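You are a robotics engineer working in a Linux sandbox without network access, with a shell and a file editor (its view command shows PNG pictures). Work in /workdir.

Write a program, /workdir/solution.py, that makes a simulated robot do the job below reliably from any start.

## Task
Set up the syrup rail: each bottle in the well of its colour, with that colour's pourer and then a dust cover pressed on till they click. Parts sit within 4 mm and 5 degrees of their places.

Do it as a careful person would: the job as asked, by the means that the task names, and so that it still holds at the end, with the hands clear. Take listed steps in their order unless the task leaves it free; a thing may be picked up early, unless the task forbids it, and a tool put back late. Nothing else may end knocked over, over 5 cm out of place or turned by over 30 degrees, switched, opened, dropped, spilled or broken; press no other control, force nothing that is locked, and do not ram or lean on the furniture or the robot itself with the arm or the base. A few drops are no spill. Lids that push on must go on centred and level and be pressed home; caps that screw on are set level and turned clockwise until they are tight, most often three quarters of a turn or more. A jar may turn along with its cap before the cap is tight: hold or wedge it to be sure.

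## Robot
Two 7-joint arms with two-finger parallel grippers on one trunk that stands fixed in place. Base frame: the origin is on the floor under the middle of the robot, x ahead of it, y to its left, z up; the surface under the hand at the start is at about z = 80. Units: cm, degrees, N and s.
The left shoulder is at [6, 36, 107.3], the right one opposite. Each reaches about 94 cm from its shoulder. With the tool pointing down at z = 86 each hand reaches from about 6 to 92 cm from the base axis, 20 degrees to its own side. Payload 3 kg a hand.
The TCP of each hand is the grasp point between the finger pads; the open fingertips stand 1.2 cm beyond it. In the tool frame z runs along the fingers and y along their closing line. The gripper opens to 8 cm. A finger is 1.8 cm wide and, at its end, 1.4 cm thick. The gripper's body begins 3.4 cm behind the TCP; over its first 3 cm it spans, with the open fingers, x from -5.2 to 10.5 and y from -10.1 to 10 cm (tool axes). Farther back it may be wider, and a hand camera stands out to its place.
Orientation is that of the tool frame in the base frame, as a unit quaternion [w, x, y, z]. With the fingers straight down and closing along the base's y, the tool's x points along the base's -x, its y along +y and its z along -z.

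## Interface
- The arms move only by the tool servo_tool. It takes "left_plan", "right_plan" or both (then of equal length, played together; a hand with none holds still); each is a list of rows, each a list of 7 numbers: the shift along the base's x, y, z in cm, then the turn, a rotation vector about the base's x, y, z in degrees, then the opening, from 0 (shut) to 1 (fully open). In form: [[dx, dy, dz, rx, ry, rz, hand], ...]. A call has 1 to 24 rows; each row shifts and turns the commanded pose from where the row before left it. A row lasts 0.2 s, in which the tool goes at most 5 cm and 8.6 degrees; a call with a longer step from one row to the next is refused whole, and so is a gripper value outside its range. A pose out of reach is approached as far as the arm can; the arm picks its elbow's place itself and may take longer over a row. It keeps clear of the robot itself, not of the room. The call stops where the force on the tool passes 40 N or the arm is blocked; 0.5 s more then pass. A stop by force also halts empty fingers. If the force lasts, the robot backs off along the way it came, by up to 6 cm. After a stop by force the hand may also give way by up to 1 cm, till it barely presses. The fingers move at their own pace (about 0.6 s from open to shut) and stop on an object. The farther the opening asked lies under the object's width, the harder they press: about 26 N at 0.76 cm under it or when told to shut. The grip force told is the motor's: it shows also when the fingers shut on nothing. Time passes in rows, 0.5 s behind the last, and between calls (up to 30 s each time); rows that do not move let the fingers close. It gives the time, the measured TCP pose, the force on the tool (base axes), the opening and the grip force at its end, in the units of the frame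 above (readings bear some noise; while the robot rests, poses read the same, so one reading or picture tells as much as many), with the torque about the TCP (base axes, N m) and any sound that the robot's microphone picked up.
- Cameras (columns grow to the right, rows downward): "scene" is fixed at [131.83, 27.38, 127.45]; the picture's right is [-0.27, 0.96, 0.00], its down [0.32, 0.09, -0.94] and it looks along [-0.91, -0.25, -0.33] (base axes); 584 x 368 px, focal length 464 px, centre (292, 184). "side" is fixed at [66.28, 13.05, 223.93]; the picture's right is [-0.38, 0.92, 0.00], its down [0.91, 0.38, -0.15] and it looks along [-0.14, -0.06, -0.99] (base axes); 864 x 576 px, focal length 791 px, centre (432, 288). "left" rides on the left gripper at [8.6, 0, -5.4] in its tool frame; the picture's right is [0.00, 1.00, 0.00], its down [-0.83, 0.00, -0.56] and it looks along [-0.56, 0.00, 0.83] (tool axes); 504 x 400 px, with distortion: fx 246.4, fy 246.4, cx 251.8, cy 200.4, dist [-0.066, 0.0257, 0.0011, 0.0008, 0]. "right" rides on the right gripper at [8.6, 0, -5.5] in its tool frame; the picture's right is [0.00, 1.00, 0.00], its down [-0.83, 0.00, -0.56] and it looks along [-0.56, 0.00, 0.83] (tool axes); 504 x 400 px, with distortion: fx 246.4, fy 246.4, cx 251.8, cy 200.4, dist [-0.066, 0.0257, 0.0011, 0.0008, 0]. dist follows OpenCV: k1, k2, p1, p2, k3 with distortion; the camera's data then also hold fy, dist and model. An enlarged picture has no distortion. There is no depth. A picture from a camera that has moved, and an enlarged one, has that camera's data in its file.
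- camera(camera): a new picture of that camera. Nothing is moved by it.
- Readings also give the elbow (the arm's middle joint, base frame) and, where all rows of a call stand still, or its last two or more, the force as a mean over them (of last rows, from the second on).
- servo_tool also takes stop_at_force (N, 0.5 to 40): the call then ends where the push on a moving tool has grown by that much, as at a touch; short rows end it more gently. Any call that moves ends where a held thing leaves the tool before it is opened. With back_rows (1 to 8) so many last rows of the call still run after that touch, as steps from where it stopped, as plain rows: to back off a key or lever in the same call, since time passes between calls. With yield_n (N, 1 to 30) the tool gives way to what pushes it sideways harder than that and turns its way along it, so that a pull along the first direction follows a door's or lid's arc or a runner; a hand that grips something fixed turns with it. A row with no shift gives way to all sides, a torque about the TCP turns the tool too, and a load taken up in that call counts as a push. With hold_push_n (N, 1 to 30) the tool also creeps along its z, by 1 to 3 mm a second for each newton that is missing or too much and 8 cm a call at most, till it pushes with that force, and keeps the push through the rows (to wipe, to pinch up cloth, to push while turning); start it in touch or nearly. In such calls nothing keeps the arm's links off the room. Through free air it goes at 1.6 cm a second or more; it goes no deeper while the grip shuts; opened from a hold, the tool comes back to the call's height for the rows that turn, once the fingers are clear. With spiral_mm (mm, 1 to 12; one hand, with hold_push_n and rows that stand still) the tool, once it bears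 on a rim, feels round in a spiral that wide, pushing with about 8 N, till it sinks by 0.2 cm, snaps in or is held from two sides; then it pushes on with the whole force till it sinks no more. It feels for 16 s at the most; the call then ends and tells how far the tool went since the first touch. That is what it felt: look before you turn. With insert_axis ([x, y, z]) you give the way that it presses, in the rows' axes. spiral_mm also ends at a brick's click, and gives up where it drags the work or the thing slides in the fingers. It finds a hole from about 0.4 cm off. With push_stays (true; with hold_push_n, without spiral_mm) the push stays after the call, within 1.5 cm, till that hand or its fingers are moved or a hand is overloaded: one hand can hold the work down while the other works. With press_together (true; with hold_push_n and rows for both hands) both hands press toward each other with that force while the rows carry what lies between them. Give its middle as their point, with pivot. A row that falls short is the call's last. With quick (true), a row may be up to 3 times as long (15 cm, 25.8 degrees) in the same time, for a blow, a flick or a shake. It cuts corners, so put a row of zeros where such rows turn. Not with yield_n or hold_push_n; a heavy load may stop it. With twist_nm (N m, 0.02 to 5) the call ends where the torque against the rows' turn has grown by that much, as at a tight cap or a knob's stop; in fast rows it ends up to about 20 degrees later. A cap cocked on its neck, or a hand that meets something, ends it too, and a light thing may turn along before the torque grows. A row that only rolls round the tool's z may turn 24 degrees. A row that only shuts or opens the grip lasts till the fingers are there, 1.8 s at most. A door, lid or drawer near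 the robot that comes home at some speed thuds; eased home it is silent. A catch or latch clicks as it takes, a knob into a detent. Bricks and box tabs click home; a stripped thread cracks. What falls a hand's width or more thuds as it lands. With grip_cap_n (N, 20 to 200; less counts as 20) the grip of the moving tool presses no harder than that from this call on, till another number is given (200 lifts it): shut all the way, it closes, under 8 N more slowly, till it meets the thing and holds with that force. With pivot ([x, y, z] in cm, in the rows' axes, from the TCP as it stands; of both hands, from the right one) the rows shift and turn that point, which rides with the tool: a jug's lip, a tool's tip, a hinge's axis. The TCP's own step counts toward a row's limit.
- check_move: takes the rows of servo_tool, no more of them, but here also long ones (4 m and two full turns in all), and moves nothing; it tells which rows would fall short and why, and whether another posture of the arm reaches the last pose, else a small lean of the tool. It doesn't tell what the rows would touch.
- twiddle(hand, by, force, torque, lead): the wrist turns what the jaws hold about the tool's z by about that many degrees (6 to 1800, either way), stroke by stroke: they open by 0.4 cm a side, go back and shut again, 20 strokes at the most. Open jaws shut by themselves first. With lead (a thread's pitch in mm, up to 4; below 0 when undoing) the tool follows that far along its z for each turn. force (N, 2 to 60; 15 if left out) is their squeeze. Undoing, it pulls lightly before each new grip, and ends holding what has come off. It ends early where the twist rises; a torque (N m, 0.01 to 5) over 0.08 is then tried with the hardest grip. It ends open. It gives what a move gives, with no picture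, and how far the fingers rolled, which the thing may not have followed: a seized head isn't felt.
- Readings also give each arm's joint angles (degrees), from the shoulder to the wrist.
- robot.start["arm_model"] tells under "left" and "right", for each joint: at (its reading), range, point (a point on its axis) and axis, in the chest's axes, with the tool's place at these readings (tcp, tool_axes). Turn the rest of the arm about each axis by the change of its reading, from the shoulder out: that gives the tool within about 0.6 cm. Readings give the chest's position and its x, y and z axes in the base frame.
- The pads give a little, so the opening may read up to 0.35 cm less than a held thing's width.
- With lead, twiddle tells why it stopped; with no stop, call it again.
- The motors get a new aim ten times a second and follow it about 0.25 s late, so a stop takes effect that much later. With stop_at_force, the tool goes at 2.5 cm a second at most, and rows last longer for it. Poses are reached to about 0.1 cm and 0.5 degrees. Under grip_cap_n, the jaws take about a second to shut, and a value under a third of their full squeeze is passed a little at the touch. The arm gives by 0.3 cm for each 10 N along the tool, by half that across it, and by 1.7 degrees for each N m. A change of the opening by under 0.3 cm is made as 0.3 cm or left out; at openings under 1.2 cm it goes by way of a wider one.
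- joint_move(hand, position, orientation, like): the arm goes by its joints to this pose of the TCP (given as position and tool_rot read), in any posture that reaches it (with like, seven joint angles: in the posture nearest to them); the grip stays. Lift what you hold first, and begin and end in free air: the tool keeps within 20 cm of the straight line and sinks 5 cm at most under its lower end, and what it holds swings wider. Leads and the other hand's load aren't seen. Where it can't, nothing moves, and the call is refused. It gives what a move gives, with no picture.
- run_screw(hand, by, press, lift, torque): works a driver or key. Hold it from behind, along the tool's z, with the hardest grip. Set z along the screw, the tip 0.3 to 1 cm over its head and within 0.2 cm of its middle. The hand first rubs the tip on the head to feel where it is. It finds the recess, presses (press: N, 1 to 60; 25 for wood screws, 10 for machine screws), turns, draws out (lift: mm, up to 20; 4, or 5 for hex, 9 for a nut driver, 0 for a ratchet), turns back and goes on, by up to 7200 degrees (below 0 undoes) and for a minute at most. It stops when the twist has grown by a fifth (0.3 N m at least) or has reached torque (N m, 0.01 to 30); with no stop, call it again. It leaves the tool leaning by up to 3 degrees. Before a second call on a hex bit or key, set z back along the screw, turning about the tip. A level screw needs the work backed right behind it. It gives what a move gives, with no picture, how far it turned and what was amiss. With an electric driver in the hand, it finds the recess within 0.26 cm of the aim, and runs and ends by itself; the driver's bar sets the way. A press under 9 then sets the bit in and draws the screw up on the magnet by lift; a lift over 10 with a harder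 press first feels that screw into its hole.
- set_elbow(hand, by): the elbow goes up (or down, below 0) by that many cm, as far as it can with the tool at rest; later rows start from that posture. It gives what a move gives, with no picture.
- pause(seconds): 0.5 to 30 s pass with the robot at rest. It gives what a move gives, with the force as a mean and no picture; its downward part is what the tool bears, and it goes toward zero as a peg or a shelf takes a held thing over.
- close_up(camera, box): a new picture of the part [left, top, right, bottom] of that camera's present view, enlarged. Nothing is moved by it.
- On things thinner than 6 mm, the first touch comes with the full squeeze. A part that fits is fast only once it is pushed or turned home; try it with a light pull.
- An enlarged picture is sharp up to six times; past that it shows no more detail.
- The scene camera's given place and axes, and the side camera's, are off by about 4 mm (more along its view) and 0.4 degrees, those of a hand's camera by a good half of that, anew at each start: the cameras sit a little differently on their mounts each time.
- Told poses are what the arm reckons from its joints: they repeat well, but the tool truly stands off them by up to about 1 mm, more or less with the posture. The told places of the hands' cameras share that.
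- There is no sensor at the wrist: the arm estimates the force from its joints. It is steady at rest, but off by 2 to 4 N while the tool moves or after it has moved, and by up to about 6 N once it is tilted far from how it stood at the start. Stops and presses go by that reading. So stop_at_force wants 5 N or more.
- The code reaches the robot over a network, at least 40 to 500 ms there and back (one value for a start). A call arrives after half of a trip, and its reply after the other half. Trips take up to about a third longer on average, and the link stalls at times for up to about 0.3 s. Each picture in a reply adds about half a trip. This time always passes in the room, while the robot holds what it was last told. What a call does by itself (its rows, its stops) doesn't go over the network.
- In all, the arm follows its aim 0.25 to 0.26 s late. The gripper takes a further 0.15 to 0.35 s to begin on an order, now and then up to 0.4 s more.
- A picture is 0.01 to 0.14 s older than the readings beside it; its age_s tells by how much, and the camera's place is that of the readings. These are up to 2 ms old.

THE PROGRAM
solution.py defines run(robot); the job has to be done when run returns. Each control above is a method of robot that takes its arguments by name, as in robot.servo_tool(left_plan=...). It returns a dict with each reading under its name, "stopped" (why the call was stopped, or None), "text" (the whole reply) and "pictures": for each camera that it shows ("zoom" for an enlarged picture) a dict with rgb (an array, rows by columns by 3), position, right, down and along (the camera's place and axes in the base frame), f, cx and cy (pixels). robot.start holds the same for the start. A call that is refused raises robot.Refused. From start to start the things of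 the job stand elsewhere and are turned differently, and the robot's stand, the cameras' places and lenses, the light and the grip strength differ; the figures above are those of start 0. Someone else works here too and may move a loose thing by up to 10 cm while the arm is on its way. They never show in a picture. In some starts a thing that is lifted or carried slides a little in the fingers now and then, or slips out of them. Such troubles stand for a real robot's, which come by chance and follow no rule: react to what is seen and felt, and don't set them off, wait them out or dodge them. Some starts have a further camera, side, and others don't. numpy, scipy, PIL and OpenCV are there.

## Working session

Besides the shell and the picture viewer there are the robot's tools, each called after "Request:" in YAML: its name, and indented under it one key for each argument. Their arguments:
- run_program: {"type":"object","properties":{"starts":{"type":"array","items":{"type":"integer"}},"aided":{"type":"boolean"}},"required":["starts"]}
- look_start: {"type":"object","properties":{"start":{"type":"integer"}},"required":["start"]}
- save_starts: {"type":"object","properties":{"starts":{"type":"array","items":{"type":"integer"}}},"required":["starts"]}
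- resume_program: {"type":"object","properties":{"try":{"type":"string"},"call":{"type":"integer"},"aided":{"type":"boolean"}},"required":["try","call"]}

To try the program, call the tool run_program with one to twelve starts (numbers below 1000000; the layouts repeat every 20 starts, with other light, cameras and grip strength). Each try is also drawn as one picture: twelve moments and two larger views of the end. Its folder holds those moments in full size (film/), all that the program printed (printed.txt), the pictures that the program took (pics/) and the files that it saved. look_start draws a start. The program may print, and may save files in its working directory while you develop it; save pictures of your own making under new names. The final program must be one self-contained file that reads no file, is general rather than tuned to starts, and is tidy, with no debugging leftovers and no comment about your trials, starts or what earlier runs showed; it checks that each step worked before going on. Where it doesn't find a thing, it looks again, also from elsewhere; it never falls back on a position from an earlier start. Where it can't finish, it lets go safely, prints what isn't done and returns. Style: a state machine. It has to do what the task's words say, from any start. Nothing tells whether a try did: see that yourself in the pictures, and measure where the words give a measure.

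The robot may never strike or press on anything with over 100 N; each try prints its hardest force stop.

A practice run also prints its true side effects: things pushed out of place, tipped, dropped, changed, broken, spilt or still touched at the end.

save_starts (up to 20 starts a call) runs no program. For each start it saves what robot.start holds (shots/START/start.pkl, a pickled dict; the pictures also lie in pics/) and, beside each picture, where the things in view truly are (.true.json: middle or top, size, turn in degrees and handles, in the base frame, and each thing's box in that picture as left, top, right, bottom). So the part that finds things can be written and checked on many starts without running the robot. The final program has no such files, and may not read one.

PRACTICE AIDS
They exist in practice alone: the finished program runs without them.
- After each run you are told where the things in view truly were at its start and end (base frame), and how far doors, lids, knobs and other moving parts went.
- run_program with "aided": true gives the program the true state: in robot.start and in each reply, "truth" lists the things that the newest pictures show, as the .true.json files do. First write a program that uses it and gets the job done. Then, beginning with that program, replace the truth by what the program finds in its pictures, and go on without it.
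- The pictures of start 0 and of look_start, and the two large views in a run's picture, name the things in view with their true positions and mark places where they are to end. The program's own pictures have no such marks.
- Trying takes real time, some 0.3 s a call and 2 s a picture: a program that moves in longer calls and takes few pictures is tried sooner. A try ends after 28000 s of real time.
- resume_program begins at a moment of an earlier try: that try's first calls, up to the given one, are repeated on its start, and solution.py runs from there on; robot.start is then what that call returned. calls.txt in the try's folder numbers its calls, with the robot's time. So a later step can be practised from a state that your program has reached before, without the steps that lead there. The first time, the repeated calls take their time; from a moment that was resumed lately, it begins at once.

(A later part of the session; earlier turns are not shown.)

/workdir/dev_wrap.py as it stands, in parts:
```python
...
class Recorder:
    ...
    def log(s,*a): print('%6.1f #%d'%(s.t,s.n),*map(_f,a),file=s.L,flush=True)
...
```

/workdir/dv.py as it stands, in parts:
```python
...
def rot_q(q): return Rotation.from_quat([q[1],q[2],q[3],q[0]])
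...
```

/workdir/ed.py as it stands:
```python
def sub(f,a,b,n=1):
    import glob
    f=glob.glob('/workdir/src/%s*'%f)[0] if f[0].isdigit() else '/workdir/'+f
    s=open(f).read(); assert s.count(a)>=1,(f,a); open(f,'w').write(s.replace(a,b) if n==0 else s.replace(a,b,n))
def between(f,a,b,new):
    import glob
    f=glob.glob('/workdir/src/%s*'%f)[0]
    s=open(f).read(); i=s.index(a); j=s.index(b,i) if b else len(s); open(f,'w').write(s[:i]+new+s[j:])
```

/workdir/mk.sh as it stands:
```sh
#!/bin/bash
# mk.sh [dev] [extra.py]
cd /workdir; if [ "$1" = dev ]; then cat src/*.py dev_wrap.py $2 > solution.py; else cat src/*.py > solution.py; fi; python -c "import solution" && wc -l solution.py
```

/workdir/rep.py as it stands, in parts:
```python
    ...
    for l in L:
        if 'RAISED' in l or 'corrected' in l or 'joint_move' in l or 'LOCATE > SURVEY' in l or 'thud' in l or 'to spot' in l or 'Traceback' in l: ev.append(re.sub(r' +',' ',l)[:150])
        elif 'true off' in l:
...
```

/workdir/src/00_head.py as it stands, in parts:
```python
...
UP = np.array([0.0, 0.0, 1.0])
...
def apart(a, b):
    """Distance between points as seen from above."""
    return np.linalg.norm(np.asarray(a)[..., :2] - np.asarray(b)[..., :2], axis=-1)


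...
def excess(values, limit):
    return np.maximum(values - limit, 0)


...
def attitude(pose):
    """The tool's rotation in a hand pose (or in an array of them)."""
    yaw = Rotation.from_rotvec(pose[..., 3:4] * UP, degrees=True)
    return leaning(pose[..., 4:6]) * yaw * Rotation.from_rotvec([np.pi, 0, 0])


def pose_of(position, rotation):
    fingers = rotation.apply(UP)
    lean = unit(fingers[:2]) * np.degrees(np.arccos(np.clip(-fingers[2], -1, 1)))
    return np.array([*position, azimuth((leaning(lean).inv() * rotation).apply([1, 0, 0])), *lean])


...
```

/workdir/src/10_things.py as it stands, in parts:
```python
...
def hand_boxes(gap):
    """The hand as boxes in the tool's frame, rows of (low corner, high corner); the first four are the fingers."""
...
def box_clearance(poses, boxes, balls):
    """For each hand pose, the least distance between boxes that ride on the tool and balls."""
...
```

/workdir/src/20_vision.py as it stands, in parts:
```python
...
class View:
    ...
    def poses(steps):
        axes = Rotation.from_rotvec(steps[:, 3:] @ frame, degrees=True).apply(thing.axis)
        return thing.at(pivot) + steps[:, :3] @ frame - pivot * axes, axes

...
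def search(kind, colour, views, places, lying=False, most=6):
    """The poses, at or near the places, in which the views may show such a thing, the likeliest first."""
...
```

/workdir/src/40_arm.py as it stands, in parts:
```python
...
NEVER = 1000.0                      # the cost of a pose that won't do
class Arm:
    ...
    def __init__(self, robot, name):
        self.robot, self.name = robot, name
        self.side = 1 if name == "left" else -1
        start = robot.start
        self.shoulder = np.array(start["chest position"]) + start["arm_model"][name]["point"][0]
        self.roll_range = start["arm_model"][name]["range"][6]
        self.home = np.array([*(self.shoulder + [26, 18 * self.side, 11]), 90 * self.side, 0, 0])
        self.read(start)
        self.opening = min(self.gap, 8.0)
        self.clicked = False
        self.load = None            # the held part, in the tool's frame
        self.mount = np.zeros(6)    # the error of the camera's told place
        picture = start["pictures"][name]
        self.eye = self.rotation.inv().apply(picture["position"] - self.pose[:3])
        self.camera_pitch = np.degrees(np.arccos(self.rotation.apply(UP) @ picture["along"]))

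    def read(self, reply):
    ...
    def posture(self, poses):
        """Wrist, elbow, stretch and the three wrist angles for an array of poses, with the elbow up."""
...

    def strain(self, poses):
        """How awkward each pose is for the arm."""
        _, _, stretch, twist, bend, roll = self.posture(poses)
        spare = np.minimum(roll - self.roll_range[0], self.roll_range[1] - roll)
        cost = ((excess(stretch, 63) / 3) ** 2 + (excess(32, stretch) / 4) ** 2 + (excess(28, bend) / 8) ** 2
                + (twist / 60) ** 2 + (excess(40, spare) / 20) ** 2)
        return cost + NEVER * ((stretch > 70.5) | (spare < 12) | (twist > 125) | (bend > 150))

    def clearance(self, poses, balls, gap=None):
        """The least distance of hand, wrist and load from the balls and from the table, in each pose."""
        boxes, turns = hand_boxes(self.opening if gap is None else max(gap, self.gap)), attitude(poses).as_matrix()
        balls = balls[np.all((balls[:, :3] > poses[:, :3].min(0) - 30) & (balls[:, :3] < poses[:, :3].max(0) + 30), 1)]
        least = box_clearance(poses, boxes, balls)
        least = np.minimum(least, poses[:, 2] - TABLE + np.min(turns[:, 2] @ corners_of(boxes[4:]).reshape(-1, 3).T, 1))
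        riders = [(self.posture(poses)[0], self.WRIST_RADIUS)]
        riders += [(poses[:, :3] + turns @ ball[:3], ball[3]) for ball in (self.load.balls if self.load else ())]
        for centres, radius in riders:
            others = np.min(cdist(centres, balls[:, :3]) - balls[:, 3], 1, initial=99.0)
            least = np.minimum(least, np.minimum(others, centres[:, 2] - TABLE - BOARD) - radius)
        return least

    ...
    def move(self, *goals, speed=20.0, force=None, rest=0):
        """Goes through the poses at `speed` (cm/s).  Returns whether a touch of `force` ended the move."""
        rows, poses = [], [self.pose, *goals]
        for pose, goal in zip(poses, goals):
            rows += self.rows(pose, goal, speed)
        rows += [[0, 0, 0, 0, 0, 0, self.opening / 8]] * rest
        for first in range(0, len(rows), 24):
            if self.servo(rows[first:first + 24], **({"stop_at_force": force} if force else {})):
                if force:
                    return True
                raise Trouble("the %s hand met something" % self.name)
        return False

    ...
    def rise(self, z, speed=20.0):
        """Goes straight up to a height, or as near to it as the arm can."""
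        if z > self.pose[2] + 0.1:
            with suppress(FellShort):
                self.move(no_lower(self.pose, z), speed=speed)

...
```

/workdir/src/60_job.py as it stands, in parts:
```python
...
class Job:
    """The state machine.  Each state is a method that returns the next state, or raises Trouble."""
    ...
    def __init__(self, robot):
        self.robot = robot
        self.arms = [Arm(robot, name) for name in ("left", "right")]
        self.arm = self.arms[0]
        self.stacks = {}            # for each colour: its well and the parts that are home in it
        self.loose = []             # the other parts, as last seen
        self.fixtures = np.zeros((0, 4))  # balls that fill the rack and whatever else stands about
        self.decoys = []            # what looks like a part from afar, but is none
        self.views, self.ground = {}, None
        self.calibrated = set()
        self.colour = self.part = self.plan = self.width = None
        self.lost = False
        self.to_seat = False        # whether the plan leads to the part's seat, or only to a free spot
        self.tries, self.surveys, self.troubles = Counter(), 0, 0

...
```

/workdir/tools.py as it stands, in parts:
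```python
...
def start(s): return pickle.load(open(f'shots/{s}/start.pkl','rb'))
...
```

```bash
cd /workdir; for s in 1 5; do echo == $s; grep -v "above\|hover\|PICK > CARRY\|force on the tool\|^   \|mount\|PRINT Trouble" runs/017_start$s/log.txt | cut -c1-190 | sed -n '1,200p' | awk '/INJECTED/{f=1} f' | head -42; done
```

```text
== 1
 265.9 #126 INJECTED drop ('bottle', 'red') INSERT [59.29, 18.11, 100.01]
 265.9 #126 INSERT RAISED Dropped('injected')
 275.4 #134      seat red bottle False 0.25
 275.4 #134 TRACE > SURVEY cpu0
 326.2 #155 TAKE_STOCK > CHOOSE 
 349.6 #156 CHOOSE > LOCATE red red bottle@[68.23, 20.05, 83.4] ax[0.63, -0.77, 0.0] s0.53 cpu0
 357.4 #162 LOCATE RAISED Trouble('no hand can get at the red bottle')
 361.4 #163 CHOOSE > LOCATE red red bottle@[68.69, 20.04, 82.94] ax[0.62, -0.78, -0.03] s0.61 cpu0
 367.6 #169 LOCATE RAISED Trouble('no hand can get at the red bottle')
 371.5 #170 CHOOSE > LOCATE red red bottle@[68.7, 20.02, 82.87] ax[0.62, -0.78, -0.03] s0.61 cpu0
 377.6 #176 LOCATE RAISED Trouble('no hand can get at the red bottle')
 382.1 #177 CHOOSE > LOCATE red red bottle@[68.71, 20.05, 82.95] ax[0.62, -0.78, -0.03] s0.62 cpu0
 388.3 #183 LOCATE RAISED Trouble('no hand can get at the red bottle')
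 392.2 #184 CHOOSE > LOCATE red red bottle@[68.7, 20.08, 83.01] ax[0.62, -0.78, -0.04] s0.62 cpu0
 398.2 #190 LOCATE RAISED Trouble('no hand can get at the red bottle')
 402.4 #191 CHOOSE > LOCATE red red bottle@[68.69, 20.04, 82.9] ax[0.62, -0.78, -0.03] s0.62 cpu0
 408.4 #197 LOCATE RAISED Trouble('no hand can get at the red bottle')
 412.9 #198 CHOOSE > LOCATE red red bottle@[68.7, 20.05, 82.92] ax[0.62, -0.78, -0.03] s0.62 cpu0
 418.9 #204 LOCATE RAISED Trouble('no hand can get at the red bottle')
 423.0 #205 CHOOSE > LOCATE red red bottle@[68.69, 20.05, 82.96] ax[0.62, -0.78, -0.04] s0.62 cpu0
 429.0 #211 LOCATE RAISED Trouble('no hand can get at the red bottle')
 433.2 #212 CHOOSE > LOCATE red red bottle@[68.71, 20.02, 82.92] ax[0.62, -0.78, -0.03] s0.62 cpu0
 439.3 #218 LOCATE RAISED Trouble('no hand can get at the red bottle')
 443.8 #219 CHOOSE > LOCATE red red bottle@[68.7, 20.04, 82.94] ax[0.62, -0.78, -0.03] s0.62 cpu0
 449.8 #225 LOCATE RAISED Trouble('no hand can get at the red bottle')
 453.9 #226 CHOOSE > LOCATE red red bottle@[68.7, 20.06, 82.98] ax[0.62, -0.78, -0.04] s0.61 cpu0
 459.9 #232 LOCATE RAISED Trouble('no hand can get at the red bottle')
 464.4 #233 CHOOSE > LOCATE red red bottle@[68.71, 20.03, 82.91] ax[0.62, -0.78, -0.03] s0.62 cpu0
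 470.4 #239 LOCATE RAISED Trouble('no hand can get at the red bottle')
 474.5 #240 CHOOSE > LOCATE red red bottle@[68.69, 20.03, 82.89] ax[0.62, -0.78, -0.03] s0.62 cpu0
 480.5 #246 LOCATE RAISED Trouble('no hand can get at the red bottle')
 484.6 #247 CHOOSE > LOCATE yellow yellow pourer@[51.09, -18.15, 80.0] s0.44 cpu0
 491.4 #253 LOCATE > PICK yellow pourer@[51.16, -18.23, 81.3] s0.91 b-154 err[0.06, -0.03, -0.05] tilt0 yellow left cost 1.8 pitch 9 yaws -30 -10  cpu2
 512.1 #262      hold gap 0.82 true off [-0.01, -0.07, -0.08] tilt 10 / 10
 530.9 #271 CHOOSE > LOCATE green green pourer@[54.62, -35.93, 81.3] s0.47 cpu0
 537.3 #277 LOCATE > PICK green pourer@[54.68, -35.91, 81.3] s0.90 b-174 err[-0.02, -0.01, -0.05] tilt0 green right cost 1.9 pitch 0 yaws -120 -130  cpu2
 554.7 #283      !  thud  z 103.0 F 0.7 gap 1.81 
 554.7 #283 INJECTED drop ('pourer', 'green') CARRY [51.65, 3.84, 103.0]
 556.8 #284 CARRY RAISED Dropped('the green pourer slipped out of the right hand')
 560.4 #286 TRACE > SURVEY cpu0
 591.4 #304 TAKE_STOCK > CHOOSE 
 591.4 #304 CHOOSE > LOCATE green green pourer@[51.35, 4.18, 80.0] s0.50 cpu0
== 5
 159.4 #78 INJECTED drop ('bottle', 'green') CARRY [69.48, 5.25, 99.31]
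 161.4 #79 CARRY RAISED Dropped('the green bottle slipped out of the left hand')
 164.9 #81 TRACE > SURVEY cpu0
 192.9 #99 TAKE_STOCK > CHOOSE 
 226.3 #100 CHOOSE > LOCATE green green bottle@[70.56, 7.05, 82.5] ax[0.98, 0.21, 0.0] s0.49 cpu0
 232.4 #106 LOCATE RAISED Trouble('no hand can get at the green bottle')
 235.4 #107 CHOOSE > LOCATE green green bottle@[70.64, 6.9, 82.91] ax[0.97, 0.23, -0.01] s0.58 cpu0
 239.3 #113 LOCATE RAISED Trouble('no hand can get at the green bottle')
 242.3 #114 CHOOSE > LOCATE green green bottle@[70.66, 6.9, 82.83] ax[0.97, 0.23, -0.0] s0.56 cpu0
 246.2 #120 LOCATE RAISED Trouble('no hand can get at the green bottle')
 249.2 #121 CHOOSE > LOCATE green green bottle@[70.66, 6.9, 82.83] ax[0.97, 0.23, -0.0] s0.56 cpu0
 253.0 #127 LOCATE RAISED Trouble('no hand can get at the green bottle')
 256.0 #128 CHOOSE > LOCATE green green bottle@[70.63, 6.89, 82.97] ax[0.97, 0.23, -0.01] s0.59 cpu0
 259.9 #134 LOCATE RAISED Trouble('no hand can get at the green bottle')
 262.8 #135 CHOOSE > LOCATE green green bottle@[70.64, 6.89, 82.87] ax[0.97, 0.23, -0.0] s0.57 cpu0
 266.7 #141 LOCATE RAISED Trouble('no hand can get at the green bottle')
 269.7 #142 CHOOSE > LOCATE green green bottle@[70.65, 6.9, 82.86] ax[0.97, 0.23, -0.0] s0.58 cpu0
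 273.5 #148 LOCATE RAISED Trouble('no hand can get at the green bottle')
 276.4 #149 CHOOSE > LOCATE green green bottle@[70.62, 6.9, 82.92] ax[0.97, 0.23, -0.01] s0.58 cpu0
 280.3 #155 LOCATE RAISED Trouble('no hand can get at the green bottle')
 283.3 #156 CHOOSE > LOCATE green green bottle@[70.65, 6.9, 82.86] ax[0.97, 0.23, -0.0] s0.57 cpu0
 287.1 #162 LOCATE RAISED Trouble('no hand can get at the green bottle')
 290.0 #163 CHOOSE > LOCATE green green bottle@[70.65, 6.89, 82.89] ax[0.97, 0.23, -0.0] s0.58 cpu0
 293.8 #169 LOCATE RAISED Trouble('no hand can get at the green bottle')
 296.7 #170 CHOOSE > LOCATE green green bottle@[70.63, 6.9, 82.91] ax[0.97, 0.23, -0.01] s0.58 cpu0
 300.5 #176 LOCATE RAISED Trouble('no hand can get at the green bottle')
 303.6 #177 CHOOSE > LOCATE green green bottle@[70.65, 6.9, 82.91] ax[0.97, 0.23, -0.0] s0.58 cpu0
 307.4 #183 LOCATE RAISED Trouble('no hand can get at the green bottle')
 310.6 #184 CHOOSE > LOCATE green green bottle@[70.64, 6.89, 82.9] ax[0.97, 0.23, -0.01] s0.58 cpu0
 314.6 #190 LOCATE RAISED Trouble('no hand can get at the green bottle')
 317.7 #191 CHOOSE > LOCATE yellow yellow bottle@[52.64, 41.68, 80.0] s0.40 cpu0
 322.9 #197 LOCATE > PICK yellow bottle@[52.74, 41.68, 80.9] s0.64 err[0.04, -0.02, 0.05] tilt0 honey left cost 0.0 pitch 0 yaws 200 200  cpu2
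 344.0 #207      hold gap 3.04 true off [-0.02, 0.01, -0.03] tilt 0 / 0
 344.0 #207      corrected pitch by -1.8
 355.5 #214 CHOOSE > LOCATE red red bottle@[61.44, 32.54, 80.9] s0.50 cpu0
 359.8 #220 LOCATE > PICK red bottle@[61.5, 32.42, 80.9] s0.76 err[-0.1, -0.08, 0.05] tilt0 grenadine left cost 0.0 pitch 0 yaws 90 90  cpu2
 376.9 #229      hold gap 3.02 true off [0.06, 0.05, -0.0] tilt 0 / 0
 394.5 #238 CHOOSE > LOCATE red red pourer@[55.51, -33.15, 80.0] s0.39 cpu0
 399.4 #244 LOCATE > PICK red pourer@[55.51, -33.2, 81.3] s0.89 b177 err[0.01, -0.0, -0.05] tilt0 red right cost 7.1 pitch 20 yaws -60 30  cpu2
 415.4 #252      hold gap 0.83 true off [0.1, -0.03, -0.04] tilt 5 / 5
 433.7 #261 CHOOSE > LOCATE yellow yellow pourer@[56.23, -21.24, 81.3] s0.54 cpu0
 442.7 #267 LOCATE > PICK yellow pourer@[56.33, -21.24, 81.3] s0.90 b174 err[0.03, -0.04, -0.05] tilt0 yellow left cost 2.5 pitch 14 yaws -40 40  cpu1
```

```bash
cd /workdir && cat > ev.py <<'EOF'
import sys,re
# the troubled stretches of a log: ev.py RUN [from] [to]
L=open('runs/%s/log.txt'%sys.argv[1]).read().split('\n'); a=int(sys.argv[2]) if len(sys.argv)>2 else 0; b=int(sys.argv[3]) if len(sys.argv)>3 else 10**9
on=False; last=None; n=0
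for l in L:
    m=re.search(r'#(\d+)',l)
    if m: n=int(m.group(1))
    if 'RAISED' in l or 'INJECTED' in l or 'LOCATE > SURVEY' in l: on=True
    if not on or not a<=n<=b or not m: continue
    if re.search('above|hover|force on the tool changed    |mount|PRINT Trouble|TAKE_STOCK >|TRACE >|joint_move',l): continue
    l=re.sub(r' +',' ',l); l=re.sub(r' cpu\d+|stopped in row \d+ |the force on the tool changed','',l); l=re.sub(r'(\.\d\d)\d+',r'\1',l); l=l[l.index('#'):]
    key=re.sub(r'[-\d.]+','',l)
    if key in (last or []): continue
    last=((last or [])+[key])[-2:]
    print(l[:185])
    if 'snap' in l: on=False
EOF
for s in 2 3; do echo == $s; python ev.py 017_start$s | head -64; done
```

```text
== 2
#104 INJECTED drop ('bottle', 'yellow') INSERT [60.25, 10.1, 100.05]
#104 INSERT RAISED Dropped('injected')
#112 seat yellow bottle False 0.42
#131 CHOOSE > LOCATE yellow yellow bottle@[66.07, 8.75, 82.5] ax[0.88, -0.48, 0.0] s0.58
#137 LOCATE > PICK yellow bottle@[66.21, 8.78, 82.76] ax[0.88, -0.48, -0.03] s0.61 err[0.29, -0.02, 0.03] tilt90 honey left cost 6.1 pitch 91 yaws -28 60 to spot [48.37 8.28]
#141 PICK > PUT_DOWN 4.94 z 82.77
#146 ! (left hand):  z 88.2 F -5.0 gap 4.94 
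#148 CHOOSE > LOCATE yellow yellow bottle@[48.52, 8.49, 80.24] s0.61
#154 LOCATE > PICK yellow bottle@[48.8, 8.75, 80.0] s0.73 err[0.1, 0.05, 0.05] tilt0 honey left cost 0.0 pitch 0 yaws 90 90
#158 PICK > CARRY 3.04 z 94.93
#162 hold gap 3.0 true off [-0.04, -0.04, -0.01] tilt 0 / 0
#169 CHOOSE > LOCATE red red bottle@[62.44, 30.22, 80.9] s0.52
#175 LOCATE > PICK red bottle@[62.47, 30.14, 80.9] s0.79 err[0.07, 0.04, 0.05] tilt0 grenadine left cost 0.0 pitch 0 yaws 140 140
#179 PICK > CARRY 2.96 z 95.84
#183 hold gap 2.96 true off [0.13, -0.07, -0.04] tilt 0 / 0
#193 CHOOSE > LOCATE red red pourer@[51.23, -28.85, 81.3] s0.40
#199 LOCATE > PICK red pourer@[51.22, -28.86, 81.3] s0.89 b156 err[-0.08, -0.06, -0.05] tilt0 red right cost 7.4 pitch 20 yaws -80 30
#203 PICK > CARRY 0.84 z 86.5
#207 hold gap 0.84 true off [-0.03, -0.03, -0.18] tilt 6 / 6
#213 ! snap z 101.19 F 36.8 gap 0.84 
#228 INJECTED drop ('pourer', 'yellow') CARRY [55.86, -17.52, 95.95]
#229 ! thud, thud z 95.95 F -1.1 gap 0.0 
#229 CARRY RAISED Dropped('the yellow pourer slipped out of the left hand')
#249 CHOOSE > SURVEY yellow yellow pourer@[55.8, -17.59, 81.3] s0.90 b159
#318 CHOOSE > LOCATE yellow yellow pourer@[72.24, 65.25, 81.3] s0.38
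#327 LOCATE > SURVEY
#346 CHOOSE > SURVEY yellow yellow pourer@[72.24, 65.25, 81.3] s0.38
#484 CHOOSE > LOCATE green green pourer@[48.9, -34.37, 81.3] s0.47
#490 LOCATE > PICK green pourer@[48.96, -34.43, 81.3] s0.90 b147 err[-0.04, -0.13, -0.05] tilt0 green right cost 0.2 pitch 5 yaws -220 -220
#494 PICK > CARRY 0.84 z 86.46
#498 hold gap 0.84 true off [0.03, 0.06, 0.03] tilt 10 / 10
#504 ! (right hand):  snap z 101.25 F 3.5 gap 0.84 
#518 INJECTED drop ('pourer', 'purple') CARRY [53.34, -23.25, 93.67]
#519 CARRY RAISED Dropped('the purple pourer slipped out of the right hand')
#540 CHOOSE > LOCATE purple purple pourer@[53.42, -23.33, 81.3] s0.43
#546 LOCATE > PICK purple pourer@[53.42, -23.25, 81.3] s0.88 b116 err[-0.08, -0.05, -0.05] tilt0 purple right cost 0.2 pitch 0 yaws -50 -50
#550 PICK > CARRY 0.84 z 86.49
#554 hold gap 0.84 true off [0.03, 0.02, -0.08] tilt 15 / 15
#559 ! (right hand): the force on the tool change z 101.39 F 1.6 gap 0.84 
#560 ! (right hand):  snap z 101.26 F 1.6 gap 0.84 
#574 INJECTED drop ('cover', 'red') CARRY [63.54, -20.79, 93.64]
#575 CARRY RAISED Dropped('the cover slipped out of the right hand')
#595 CHOOSE > LOCATE red cover@[61.39, -26.42, 80.9] s0.70
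#601 LOCATE > PICK cover@[61.32, -26.49, 80.9] s0.89 err[-0.08, -0.09, 0.05] tilt0 clear right cost 2.6 pitch 25 yaws -80 30
#605 PICK > CARRY 3.46 z 86.81
#610 hold gap 3.46 true off [-0.09, -0.02, -0.02] tilt 10 / 10
#617 ! (right hand): the force on the tool change z 102.73 F 2.2 gap 3.46 
#618 ! snap z 102.58 F 27.7 gap 3.46 
#633 INJECTED drop ('cover', 'green') CARRY [59.15, -32.06, 96.09]
#634 CARRY RAISED Dropped('the cover slipped out of the right hand')
#654 CHOOSE > LOCATE green cover@[59.2, -32.15, 80.9] s0.66
#660 LOCATE > PICK cover@[59.17, -32.18, 80.9] s0.89 err[-0.03, -0.08, 0.05] tilt0 clear right cost 0.0 pitch 0 yaws -100 -100
#664 PICK > CARRY 3.34 z 86.83
#669 hold gap 3.34 true off [-0.08, -0.09, -0.06] tilt 15 / 15
#676 ! (right hand): the force on the tool change z 102.73 F 1.6 gap 3.34 
#677 ! (right hand):  snap z 102.57 F 1.1 gap 3.34 
== 3
#54 INJECTED drop ('bottle', 'purple') CARRY [51.98, 15.37, 97.55]
#58 hold gap 2.53 true off [0.39, -0.01, 3.05] tilt 7 / 0
#58 AIM RAISED Trouble('the purple bottle has slid in the fingers')
#67 CHOOSE > LOCATE purple purple bottle@[51.48, 13.01, 83.2] s0.72
#73 LOCATE > PICK purple bottle@[51.37, 12.93, 80.0] s0.69 err[0.07, 0.03, 0.05] tilt0 violet right cost 0.0 pitch 0 yaws -210 -210
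#78 PICK > CARRY 3.02 z 95.0
#82 hold gap 3.02 true off [0.06, -0.11, 0.02] tilt 0 / 0
#92 CHOOSE > LOCATE green green bottle@[58.54, 41.7, 80.0] s0.41
#98 LOCATE > PICK green bottle@[58.6, 41.64, 80.9] s0.73 err[0.0, 0.04, 0.05] tilt0 mint left cost 0.0 pitch 0 yaws 60 60
#102 PICK > CARRY 2.98 z 95.88
#106 hold gap 2.98 true off [-0.13, 0.04, 0.06] tilt 0 / 0
#111 ! (left hand):  z 95.79 F -2.1 gap 2.98 
#113 CHOOSE > LOCATE yellow yellow bottle@[49.38, 41.07, 80.0] s0.40
#119 LOCATE > PICK yellow bottle@[49.59, 41.04, 80.9] s0.69 err[-0.01, 0.04, 0.05] tilt0 honey left cost 0.0 pitch 0 yaws 100 100
#123 PICK > CARRY 2.98 z 95.87
#127 hold gap 2.98 true off [-0.1, -0.02, -0.02] tilt 0 / 0
#134 CHOOSE > LOCATE red red bottle@[59.18, 32.61, 80.9] s0.49
#140 LOCATE > PICK red bottle@[59.22, 32.64, 80.9] s0.72 err[0.02, 0.04, 0.05] tilt0 grenadine left cost 0.0 pitch 0 yaws 90 90
#144 PICK > CARRY 2.98 z 95.9
#148 hold gap 2.98 true off [0.03, -0.03, 0.05] tilt 0 / 0
#155 CHOOSE > LOCATE red red pourer@[47.78, -32.66, 81.3] s0.51
#157 ! ['row 1'] z 99.05 F 0.5 gap 5.38 [40.3, 45.7, 49.3, 83.8, -77.3, 75.8, -71.5]
#158 ! ['row 1 (row 1: the arm would meet the other arm; short by 2.7 cm and 0.0 degrees)'] z 98.95 F 0.8 gap 5.38 [40.5, 45.9, 49.2, 83.5, -77.4, 75.7, -71.5]
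#158 LOCATE RAISED FellShort('the left arm fell short')
#159 CHOOSE > LOCATE red red pourer@[47.78, -32.66, 81.3] s0.51
#160 ! ['row 3 (row 3: the arm would meet the other arm; short by 3.3 cm and 0.0 degrees)'] z 99.52 F -0.3 gap 5.38 [40.8, 45.7, 49.2, 82.9, -77.0, 76.4, -71.6]
#160 LOCATE RAISED FellShort('the left arm fell short')
#161 CHOOSE > LOCATE red red pourer@[47.78, -32.66, 81.3] s0.51
#162 ! ['row 3 (row 3: the arm would meet the other arm; short by 3.5 cm and 0.0 degrees)'] z 99.61 F -0.9 gap 5.38 [41.0, 45.6, 48.9, 82.8, -76.7, 76.3, -71.8]
#162 LOCATE RAISED FellShort('the left arm fell short')
#163 CHOOSE > LOCATE red red pourer@[47.78, -32.66, 81.3] s0.51
#164 ! ['row 3 (row 3: the arm would meet the other arm; short by 3.4 cm and 0.0 degrees)'] z 99.62 F -0.7 gap 5.38 [41.1, 45.5, 48.7, 82.8, -76.6, 76.2, -71.8]
#164 LOCATE RAISED FellShort('the left arm fell short')
#165 CHOOSE > LOCATE red red pourer@[47.78, -32.66, 81.3] s0.51
#166 ! ['row 3 (row 3: the arm would meet the other arm; short by 2.7 cm and 0.0 degrees)'] z 98.82 F 0.2 gap 5.38 [41.1, 45.9, 48.4, 83.2, -77.0, 75.5, -71.2]
#166 LOCATE RAISED FellShort('the left arm fell short')
#167 CHOOSE > LOCATE red red pourer@[47.78, -32.66, 81.3] s0.51
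#168 ! ['row 3 (row 3: the arm would meet the other arm; short by 3.2 cm and 0.0 degrees)'] z 99.46 F 0.2 gap 5.38 [41.5, 45.2, 48.0, 82.9, -76.1, 75.6, -71.7]
#168 LOCATE RAISED FellShort('the left arm fell short')
#169 CHOOSE > LOCATE red red pourer@[47.78, -32.66, 81.3] s0.51
#170 ! ['row 3 (row 3: the arm would meet the other arm; short by 3.2 cm and 0.0 degrees)'] z 99.38 F 0.0 gap 5.38 [41.8, 45.0, 47.4, 83.2, -76.3, 75.3, -71.5]
#170 LOCATE RAISED FellShort('the left arm fell short')
#171 CHOOSE > LOCATE red red pourer@[47.78, -32.66, 81.3] s0.51
#172 ! ['row 3 (row 3: the arm would meet the other arm; short by 2.9 cm and 0.0 degrees)'] z 99.11 F 0.4 gap 5.38 [39.7, 46.8, 50.8, 83.1, -78.4, 76.7, -71.2]
#172 LOCATE RAISED FellShort('the left arm fell short')
#173 CHOOSE > LOCATE red red pourer@[47.78, -32.66, 81.3] s0.51
#174 ! ['row 3 (row 3: the arm would meet the other arm; short by 3.4 cm and 0.0 degrees)'] z 99.67 F -1.0 gap 5.38 [40.1, 46.3, 50.6, 82.9, -78.1, 77.3, -71.4]
#174 LOCATE RAISED FellShort('the left arm fell short')
#175 CHOOSE > LOCATE red red pourer@[47.78, -32.66, 81.3] s0.51
#176 ! ['row 3 (row 3: the arm would meet the other arm; short by 3.2 cm and 0.0 degrees)'] z 99.49 F -0.5 gap 5.38 [40.2, 46.1, 50.2, 83.1, -77.7, 76.6, -71.6]
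#176 LOCATE RAISED FellShort('the left arm fell short')
#177 CHOOSE > LOCATE red red pourer@[47.78, -32.66, 81.3] s0.51
#178 ! ['row 3 (row 3: the arm would meet the other arm; short by 2.9 cm and 0.0 degrees)'] z 99.16 F 0.1 gap 5.38 [38.9, 47.7, 52.6, 83.0, -79.9, 77.9, -71.1]
#178 LOCATE RAISED FellShort('the left arm fell short')
#179 CHOOSE > LOCATE red red pourer@[47.78, -32.66, 81.3] s0.51
#180 ! ['row 3 (row 3: the arm would meet the other arm; short by 3.2 cm and 0.0 degrees)'] z 99.35 F -0.2 gap 5.38 [38.8, 47.4, 52.6, 83.1, -79.8, 77.9, -71.1]
#180 LOCATE RAISED FellShort('the left arm fell short')
#181 CHOOSE > LOCATE red red pourer@[47.78, -32.66, 81.3] s0.51
#182 ! ['row 3 (row 3: the arm would meet the other arm; short by 3.3 cm and 0.0 degrees)'] z 99.48 F -1.5 gap 5.38 [39.3, 47.0, 51.9, 83.1, -79.2, 77.7, -71.1]
#182 LOCATE RAISED FellShort('the left arm fell short')
#183 CHOOSE > LOCATE red red pourer@[47.78, -32.66, 81.3] s0.51
#184 ! ['row 3 (row 3: the arm would meet the other arm; short by 2.9 cm and 0.0 degrees)'] z 99.13 F 0.2 gap 5.38 [38.2, 48.6, 54.1, 82.9, -81.3, 78.9, -70.8]
#184 LOCATE RAISED FellShort('the left arm fell short')
#185 CHOOSE > LOCATE yellow yellow pourer@[47.87, -20.63, 81.3] s0.53
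```

```bash
cd /workdir && python ev.py 017_start1 283 | cut -c1-170 | grep -v "hold gap\|PICK > CARRY" | head -40; echo == 6; python ev.py 017_start6 | cut -c1-170| grep -v "hold gap\|PICK > CARRY" | head -44; echo; grep -h "RAISED Dropped" -B3 runs/016_*/log.txt | grep "left the tool\|RAISED" | cut -c1-150
```

```text
#283 ! thud z 103.0 F 0.7 gap 1.81 
#283 INJECTED drop ('pourer', 'green') CARRY [51.65, 3.84, 103.0]
#284 CARRY RAISED Dropped('the green pourer slipped out of the right hand')
#304 CHOOSE > LOCATE green green pourer@[51.35, 4.18, 80.0] s0.50
#310 LOCATE > PICK green pourer@[51.43, 4.26, 80.0] s0.91 b-83 err[0.03, -0.04, -0.05] tilt0 green left cost 1.6 pitch 0 yaws 220 230
#326 ! (left hand):  snap z 101.27 F 3.9 gap 0.82 
#420 INJECTED drop ('cover', 'purple') CARRY [56.11, -6.79, 102.98]
#421 CARRY RAISED Dropped('the cover slipped out of the right hand')
#441 CHOOSE > LOCATE purple cover@[55.98, -8.76, 80.0] s0.91
#449 LOCATE > PICK cover@[55.95, -8.83, 80.0] s1.00 err[-0.05, -0.03, 0.05] tilt0 clear right cost 0.8 pitch 0 yaws -160 -210
#466 ! (right hand): the force on the tool change z 102.65 F 4.6 gap 3.39 
#467 ! (right hand):  snap z 102.51 F 4.2 gap 3.39 
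== 6
#84 INJECTED drop ('bottle', 'green') INSERT [64.8, -0.63, 100.13]
#84 INSERT RAISED Dropped('injected')
#89 seat green bottle True 0.47
#93 PICK > PRESS 3.04 z 95.72
#95 CHOOSE > LOCATE yellow yellow bottle@[50.65, 38.2, 80.0] s0.39
#101 LOCATE > PICK yellow bottle@[50.92, 38.07, 80.9] s0.81 err[0.02, 0.07, 0.05] tilt0 honey left cost 0.0 pitch 0 yaws 90 90
#115 ! (left hand):  z 95.71 F -1.1 gap 3.04 
#117 CHOOSE > LOCATE red red bottle@[61.08, 30.5, 80.9] s0.49
#123 LOCATE > PICK red bottle@[61.13, 30.52, 80.9] s0.75 err[-0.07, 0.12, 0.05] tilt0 grenadine left cost 0.0 pitch 0 yaws 100 100
#136 ! (left hand):  z 95.73 F -4.1 gap 3.04 
#141 CHOOSE > LOCATE red red pourer@[52.08, -30.84, 81.3] s0.54
#147 LOCATE > PICK red pourer@[52.15, -30.88, 81.3] s0.90 b171 err[-0.15, 0.02, -0.05] tilt0 red right cost 8.3 pitch 20 yaws -70 30
#152 INJECTED drop ('pourer', 'red') CARRY [52.0, -30.74, 95.98]
#153 CARRY RAISED Dropped('the red pourer slipped out of the right hand')
#173 CHOOSE > LOCATE red red pourer@[51.96, -31.06, 81.3] s0.46
#179 LOCATE > PICK red pourer@[51.96, -31.02, 81.3] s0.90 b157 err[-0.14, -0.02, -0.05] tilt0 red right cost 7.8 pitch 20 yaws -70 30
#193 ! (right hand):  snap z 101.07 F 1.1 gap 0.8 
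#207 INJECTED drop ('pourer', 'yellow') CARRY [54.74, -19.26, 93.6]
#208 CARRY RAISED Dropped('the yellow pourer slipped out of the left hand')
#228 CHOOSE > LOCATE yellow yellow pourer@[54.63, -19.27, 81.3] s0.52
#234 LOCATE > PICK yellow pourer@[54.69, -19.28, 81.3] s0.91 b165 err[-0.01, 0.02, -0.05] tilt0 yellow left cost 2.2 pitch 0 yaws 110 110
#247 ! (left hand):  z 101.43 F 2.1 gap 0.8 
#248 ! (left hand):  snap z 101.27 F 1.4 gap 0.8 
#363 INJECTED drop ('cover', 'green') CARRY [60.38, -32.67, 93.61]
#364 CARRY RAISED Dropped('the cover slipped out of the right hand')
#385 CHOOSE > LOCATE green cover@[60.27, -32.85, 80.9] s0.65
#391 LOCATE > PICK cover@[60.34, -32.98, 80.9] s0.88 err[-0.16, 0.02, 0.05] tilt0 clear right cost 0.5 pitch 0 yaws -130 -130
#407 ! (right hand): the force on the tool change z 102.71 F 1.5 gap 3.44 
#408 ! (right hand):  snap z 102.6 F 0.7 gap 3.44 
#421 INJECTED drop ('cover', 'purple') CARRY [59.0, -38.63, 95.98]
#422 CARRY RAISED Dropped('the cover slipped out of the right hand')
#443 CHOOSE > LOCATE purple cover@[58.92, -38.73, 80.9] s0.76
#449 LOCATE > PICK cover@[58.95, -38.66, 80.9] s0.88 err[-0.15, -0.06, 0.05] tilt0 clear right cost 0.0 pitch 0 yaws -230 -230
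#464 ! snap z 101.72 F 27.8 gap 3.36 

 498.3 #272      ! stopped in row 4 (right hand): the held thing left the tool;   z 95.97 F 1.2 gap 0.0 
 498.3 #272 CARRY RAISED Dropped('the cover slipped out of the right hand')
 516.0 #261      ! stopped in row 16 (right hand): the held thing left the tool thud  z 100.78 F -0.5 gap 0.0 
 516.0 #261 CARRY RAISED Dropped('the purple pourer slipped out of the right hand')
 414.6 #238      ! stopped in row 13 (left hand): the held thing left the tool; thud  z 99.12 F 0.1 gap 2.41 
 414.6 #238 CARRY RAISED Dropped('the cover slipped out of the left hand')
 704.0 #411      ! stopped in row 4 (left hand): the held thing left the tool;    z 95.97 F 1.6 gap 0.0 
 704.0 #411 CARRY RAISED Dropped('the cover slipped out of the left hand')
```

View /workdir/start0/pics/000_scene.png

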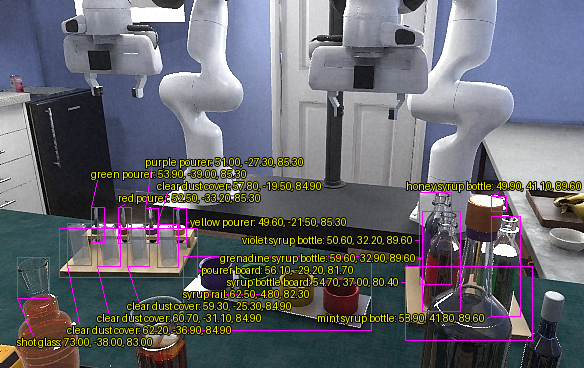

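```bash
cd /workdir && awk -F';' '$1>=153 && $1<=160' runs/017_start3/joints.txt | cut -c1-170; cat > t20.py <<'EOF'
# how near the working hand came to the parked one in all logged moves
from dv import *
class R: pass
r=R(); r.start=start(3); J=Job(r); out=[]
for f in glob.glob('runs/01[367]_*/joints.txt'):
    log=open(f.replace('joints','log')).read()
    for l in open(f):
        x=l.split(';')
        if x[1]=='ELBOW' or int(x[0])<4: continue
        a=J.arms[x[2]=='right']; o=J.arms[x[2]=='left']
        p=pose_of(eval(x[3]),rot_q(eval(x[4])))
        balls=np.array([[*(o.home[:3]+[dx,dy*o.side,dz]),rad] for dx,dy,dz,rad in((0,0,3,4),(6,0,7,4),(-6,0,7,4),(0,8,7,3),(0,0,14,6),(0,0,24,7))])
        a.gap=8;a.opening=8
        c=min(box_clearance(p[None],hand_boxes(8),balls)[0],np.min(np.linalg.norm(a.posture(p[None])[0]-balls[:,:3],axis=1)-balls[:,3]-7))
        out.append((c,f[5:-11],x[0],x[1],np.round(p).tolist(),'#%s      ! '%x[0] in log))
out.sort()
seen=set()
for o in out:
    if (o[1],o[3],o[5]) not in seen: seen.add((o[1],o[3],o[5])); print('%.1f'%o[0],*o[1:])
    if len(seen)>9: break
EOF
python t20.py
```

```text
153;INSERT;left;[67.75, 15.23, 95.82];[0.001, 0.707, 0.708, 0.001];[6.2, 25.0, 13.9, 102.0, -7.3, 53.7, -66.7];2.98
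154;RELEASE;left;[67.75, 15.23, 95.82];[0.0, 0.706, 0.708, 0.001];[6.3, 25.0, 13.9, 102.0, -7.3, 53.9, -66.6];5.38
155;RELEASE;left;[67.69, 15.17, 101.35];[0.0, 0.706, 0.708, 0.001];[5.9, 21.3, 14.5, 99.0, -6.1, 60.5, -67.4];5.38
156;LOCATE;left;[34.5, -32.51, 99.04];[0.0, 0.94, -0.004, 0.341];[40.4, 45.7, 49.3, 83.7, -77.4, 75.8, -71.5];5.38
157;ELBOW;left;by 3.0 got 0.0 moved 0.02;[40.3, 45.7, 49.3, 83.8, -77.3, 75.8, -71.5];301.4
158;LOCATE;left;[34.53, -32.59, 98.95];[0.001, 0.94, -0.003, 0.341];[40.5, 45.9, 49.2, 83.5, -77.4, 75.7, -71.5];5.38
159;RECOVER;left;[34.56, -32.52, 108.03];[0.001, 0.94, -0.004, 0.341];[40.5, 40.4, 51.3, 79.1, -72.0, 80.4, -78.6];5.38
160;LOCATE;left;[34.57, -32.63, 99.52];[-0.001, 0.94, 0.001, 0.342];[40.8, 45.7, 49.2, 82.9, -77.0, 76.4, -71.6];5.38
7.5 017_start3 165 RECOVER [35.0, -33.0, 108.0, 0.0, 40.0, 0.0] False
12.1 017_start3 174 LOCATE [35.0, -33.0, 100.0, 0.0, 40.0, 0.0] True
12.6 017_start3 156 LOCATE [34.0, -33.0, 99.0, -0.0, 40.0, -0.0] False
14.0 017_start5 262 LOCATE [44.0, -26.0, 96.0, 20.0, 38.0, 14.0] False
15.0 016_start4 129 LOCATE [38.0, -29.0, 99.0, -0.0, 35.0, -0.0] False
15.0 016_start15 337 LOCATE [44.0, -27.0, 97.0, 10.0, 39.0, 7.0] False
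15.3 013_start9 152 LOCATE [43.0, -25.0, 94.0, 20.0, 38.0, 14.0] False
15.6 016_start0 226 LOCATE [45.0, -24.0, 97.0, 20.0, 38.0, 14.0] False
16.0 017_start1 251 LOCATE [46.0, -23.0, 97.0, 40.0, 12.0, 10.0] False
16.4 017_start3 257 TRACE [48.0, -27.0, 108.0, -40.0, 11.0, -9.0] False
```

```bash
cd /workdir && cat > /tmp/e.py <<'EOF'
from ed import *
sub('40','''        self.clicked = False
''','''        self.goal = self.pose       # where the last move was to end
        self.mishaps = []           # such poses, of moves that ended in trouble
        self.clicked = False
''')
between('40',"    def strain(self, poses):","    def clearance",'''    def strain(self, poses):
        """How awkward each pose is for the arm, the more so where there has been trouble."""
        _, _, stretch, twist, bend, roll = self.posture(poses)
        spare = np.minimum(roll - self.roll_range[0], self.roll_range[1] - roll)
        room = apart(poses[:, :3] - self.WRIST_BACK * attitude(poses).apply(UP), self.shoulder * [1, -1, 1])
        cost = ((excess(stretch, 63) / 3) ** 2 + (excess(32, stretch) / 4) ** 2 + (excess(28, bend) / 8) ** 2
                + (twist / 60) ** 2 + (excess(40, spare) / 20) ** 2 + (excess(29, room) / 3) ** 2)
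        mishaps = sum((apart(poses, pose) < 5) & (abs(poses[:, 3] - pose[3]) < 25) for pose in self.mishaps)
        return cost + 10.0 ** mishaps - 1 + NEVER * ((stretch > 70.5) | (spare < 12) | (twist > 125) | (bend > 150) | (room < 21))

''')
sub('40','''        rows, poses = [], [self.pose, *goals]
''','''        rows, poses = [], [self.pose, *goals]
        self.goal = poses[-1]
''')
sub('60','''        arm = self.arm
        if arm.load:
            arm.rise(arm.pose[2] + 3, 8)''','''        arm = self.arm
        arm.mishaps.append(arm.goal)
        if arm.load:
            arm.rise(arm.pose[2] + 3, 8)''')
EOF
PYTHONPATH=. python /tmp/e.py; ./mk.sh dev; timeout 500 python t8.py 0 8 | cut -c1-230
```

```text
1439 solution.py
0  l0:0 l0:0 l0:0 l0:0 r15:8(s40/65 t21 b39 c0.9/4.4) l0:1 r0:0 r0:0 l0:3(s67/54 t0 b58 c2.2/4.0) r10:1 r0:0 r0:0 1s
1  l5:1 l0:0 l0:0 l0:0 l15:7(s67/43 t5 b42 c0.8/4.3) l0:1 r0:1 r0:0 l0:2(s66/50 t0 b57 c2.2/3.7) r10:2 r5:0 r0:0 1s
2  l0:0 l0:0 l0:0 l0:0 l20:6(s65/43 t19 b37 c0.5/4.2) l0:2 r5:0 r0:0 r20:3(s52/62 t27 b46 c2.2/1.7) r10:2 r0:0 r0:0 1s
3  l0:0 l0:0 l0:0 l0:0 l15:7(s66/52 t3 b40 c0.8/4.1) l0:1 r0:1 r5:0 l9:1(s63/55 t0 b40 c1.7/2.0) r15:2 r0:0 r0:0 1s
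4  l10:2 l5:1 l0:0 l0:0 l10:7(s67/55 t1 b47 c1.0/4.2) l0:2 r15:3 r0:1 l15:4(s63/53 t2 b34 c0.9/1.6) l20:4 r15:3 r0:1 2s
5  l9:1 l0:0 l0:0 l0:0 r15:7(s39/63 t33 b25 c0.9/4.2) l14:2 r5:1 r0:0 r25:3(s50/62 t40 b39 c2.0/1.7) r10:3 r10:1 r5:0 1s
6  l10:1 l0:0 l0:0 l0:0 l25:8(s66/48 t25 b36 c0.4/4.1) l0:2 r0:1 r0:0 l14:6(s66/53 t2 b40 c1.0/2.2) r15:2 r0:1 r0:0 1s
7  l0:0 l0:0 l0:0 l0:0 l15:7(s66/42 t1 b40 c1.0/4.3) l0:1 r0:1 r5:0 l15:3(s63/48 t1 b35 c1.3/2.0) r10:2 r0:0 r0:0 1s
```

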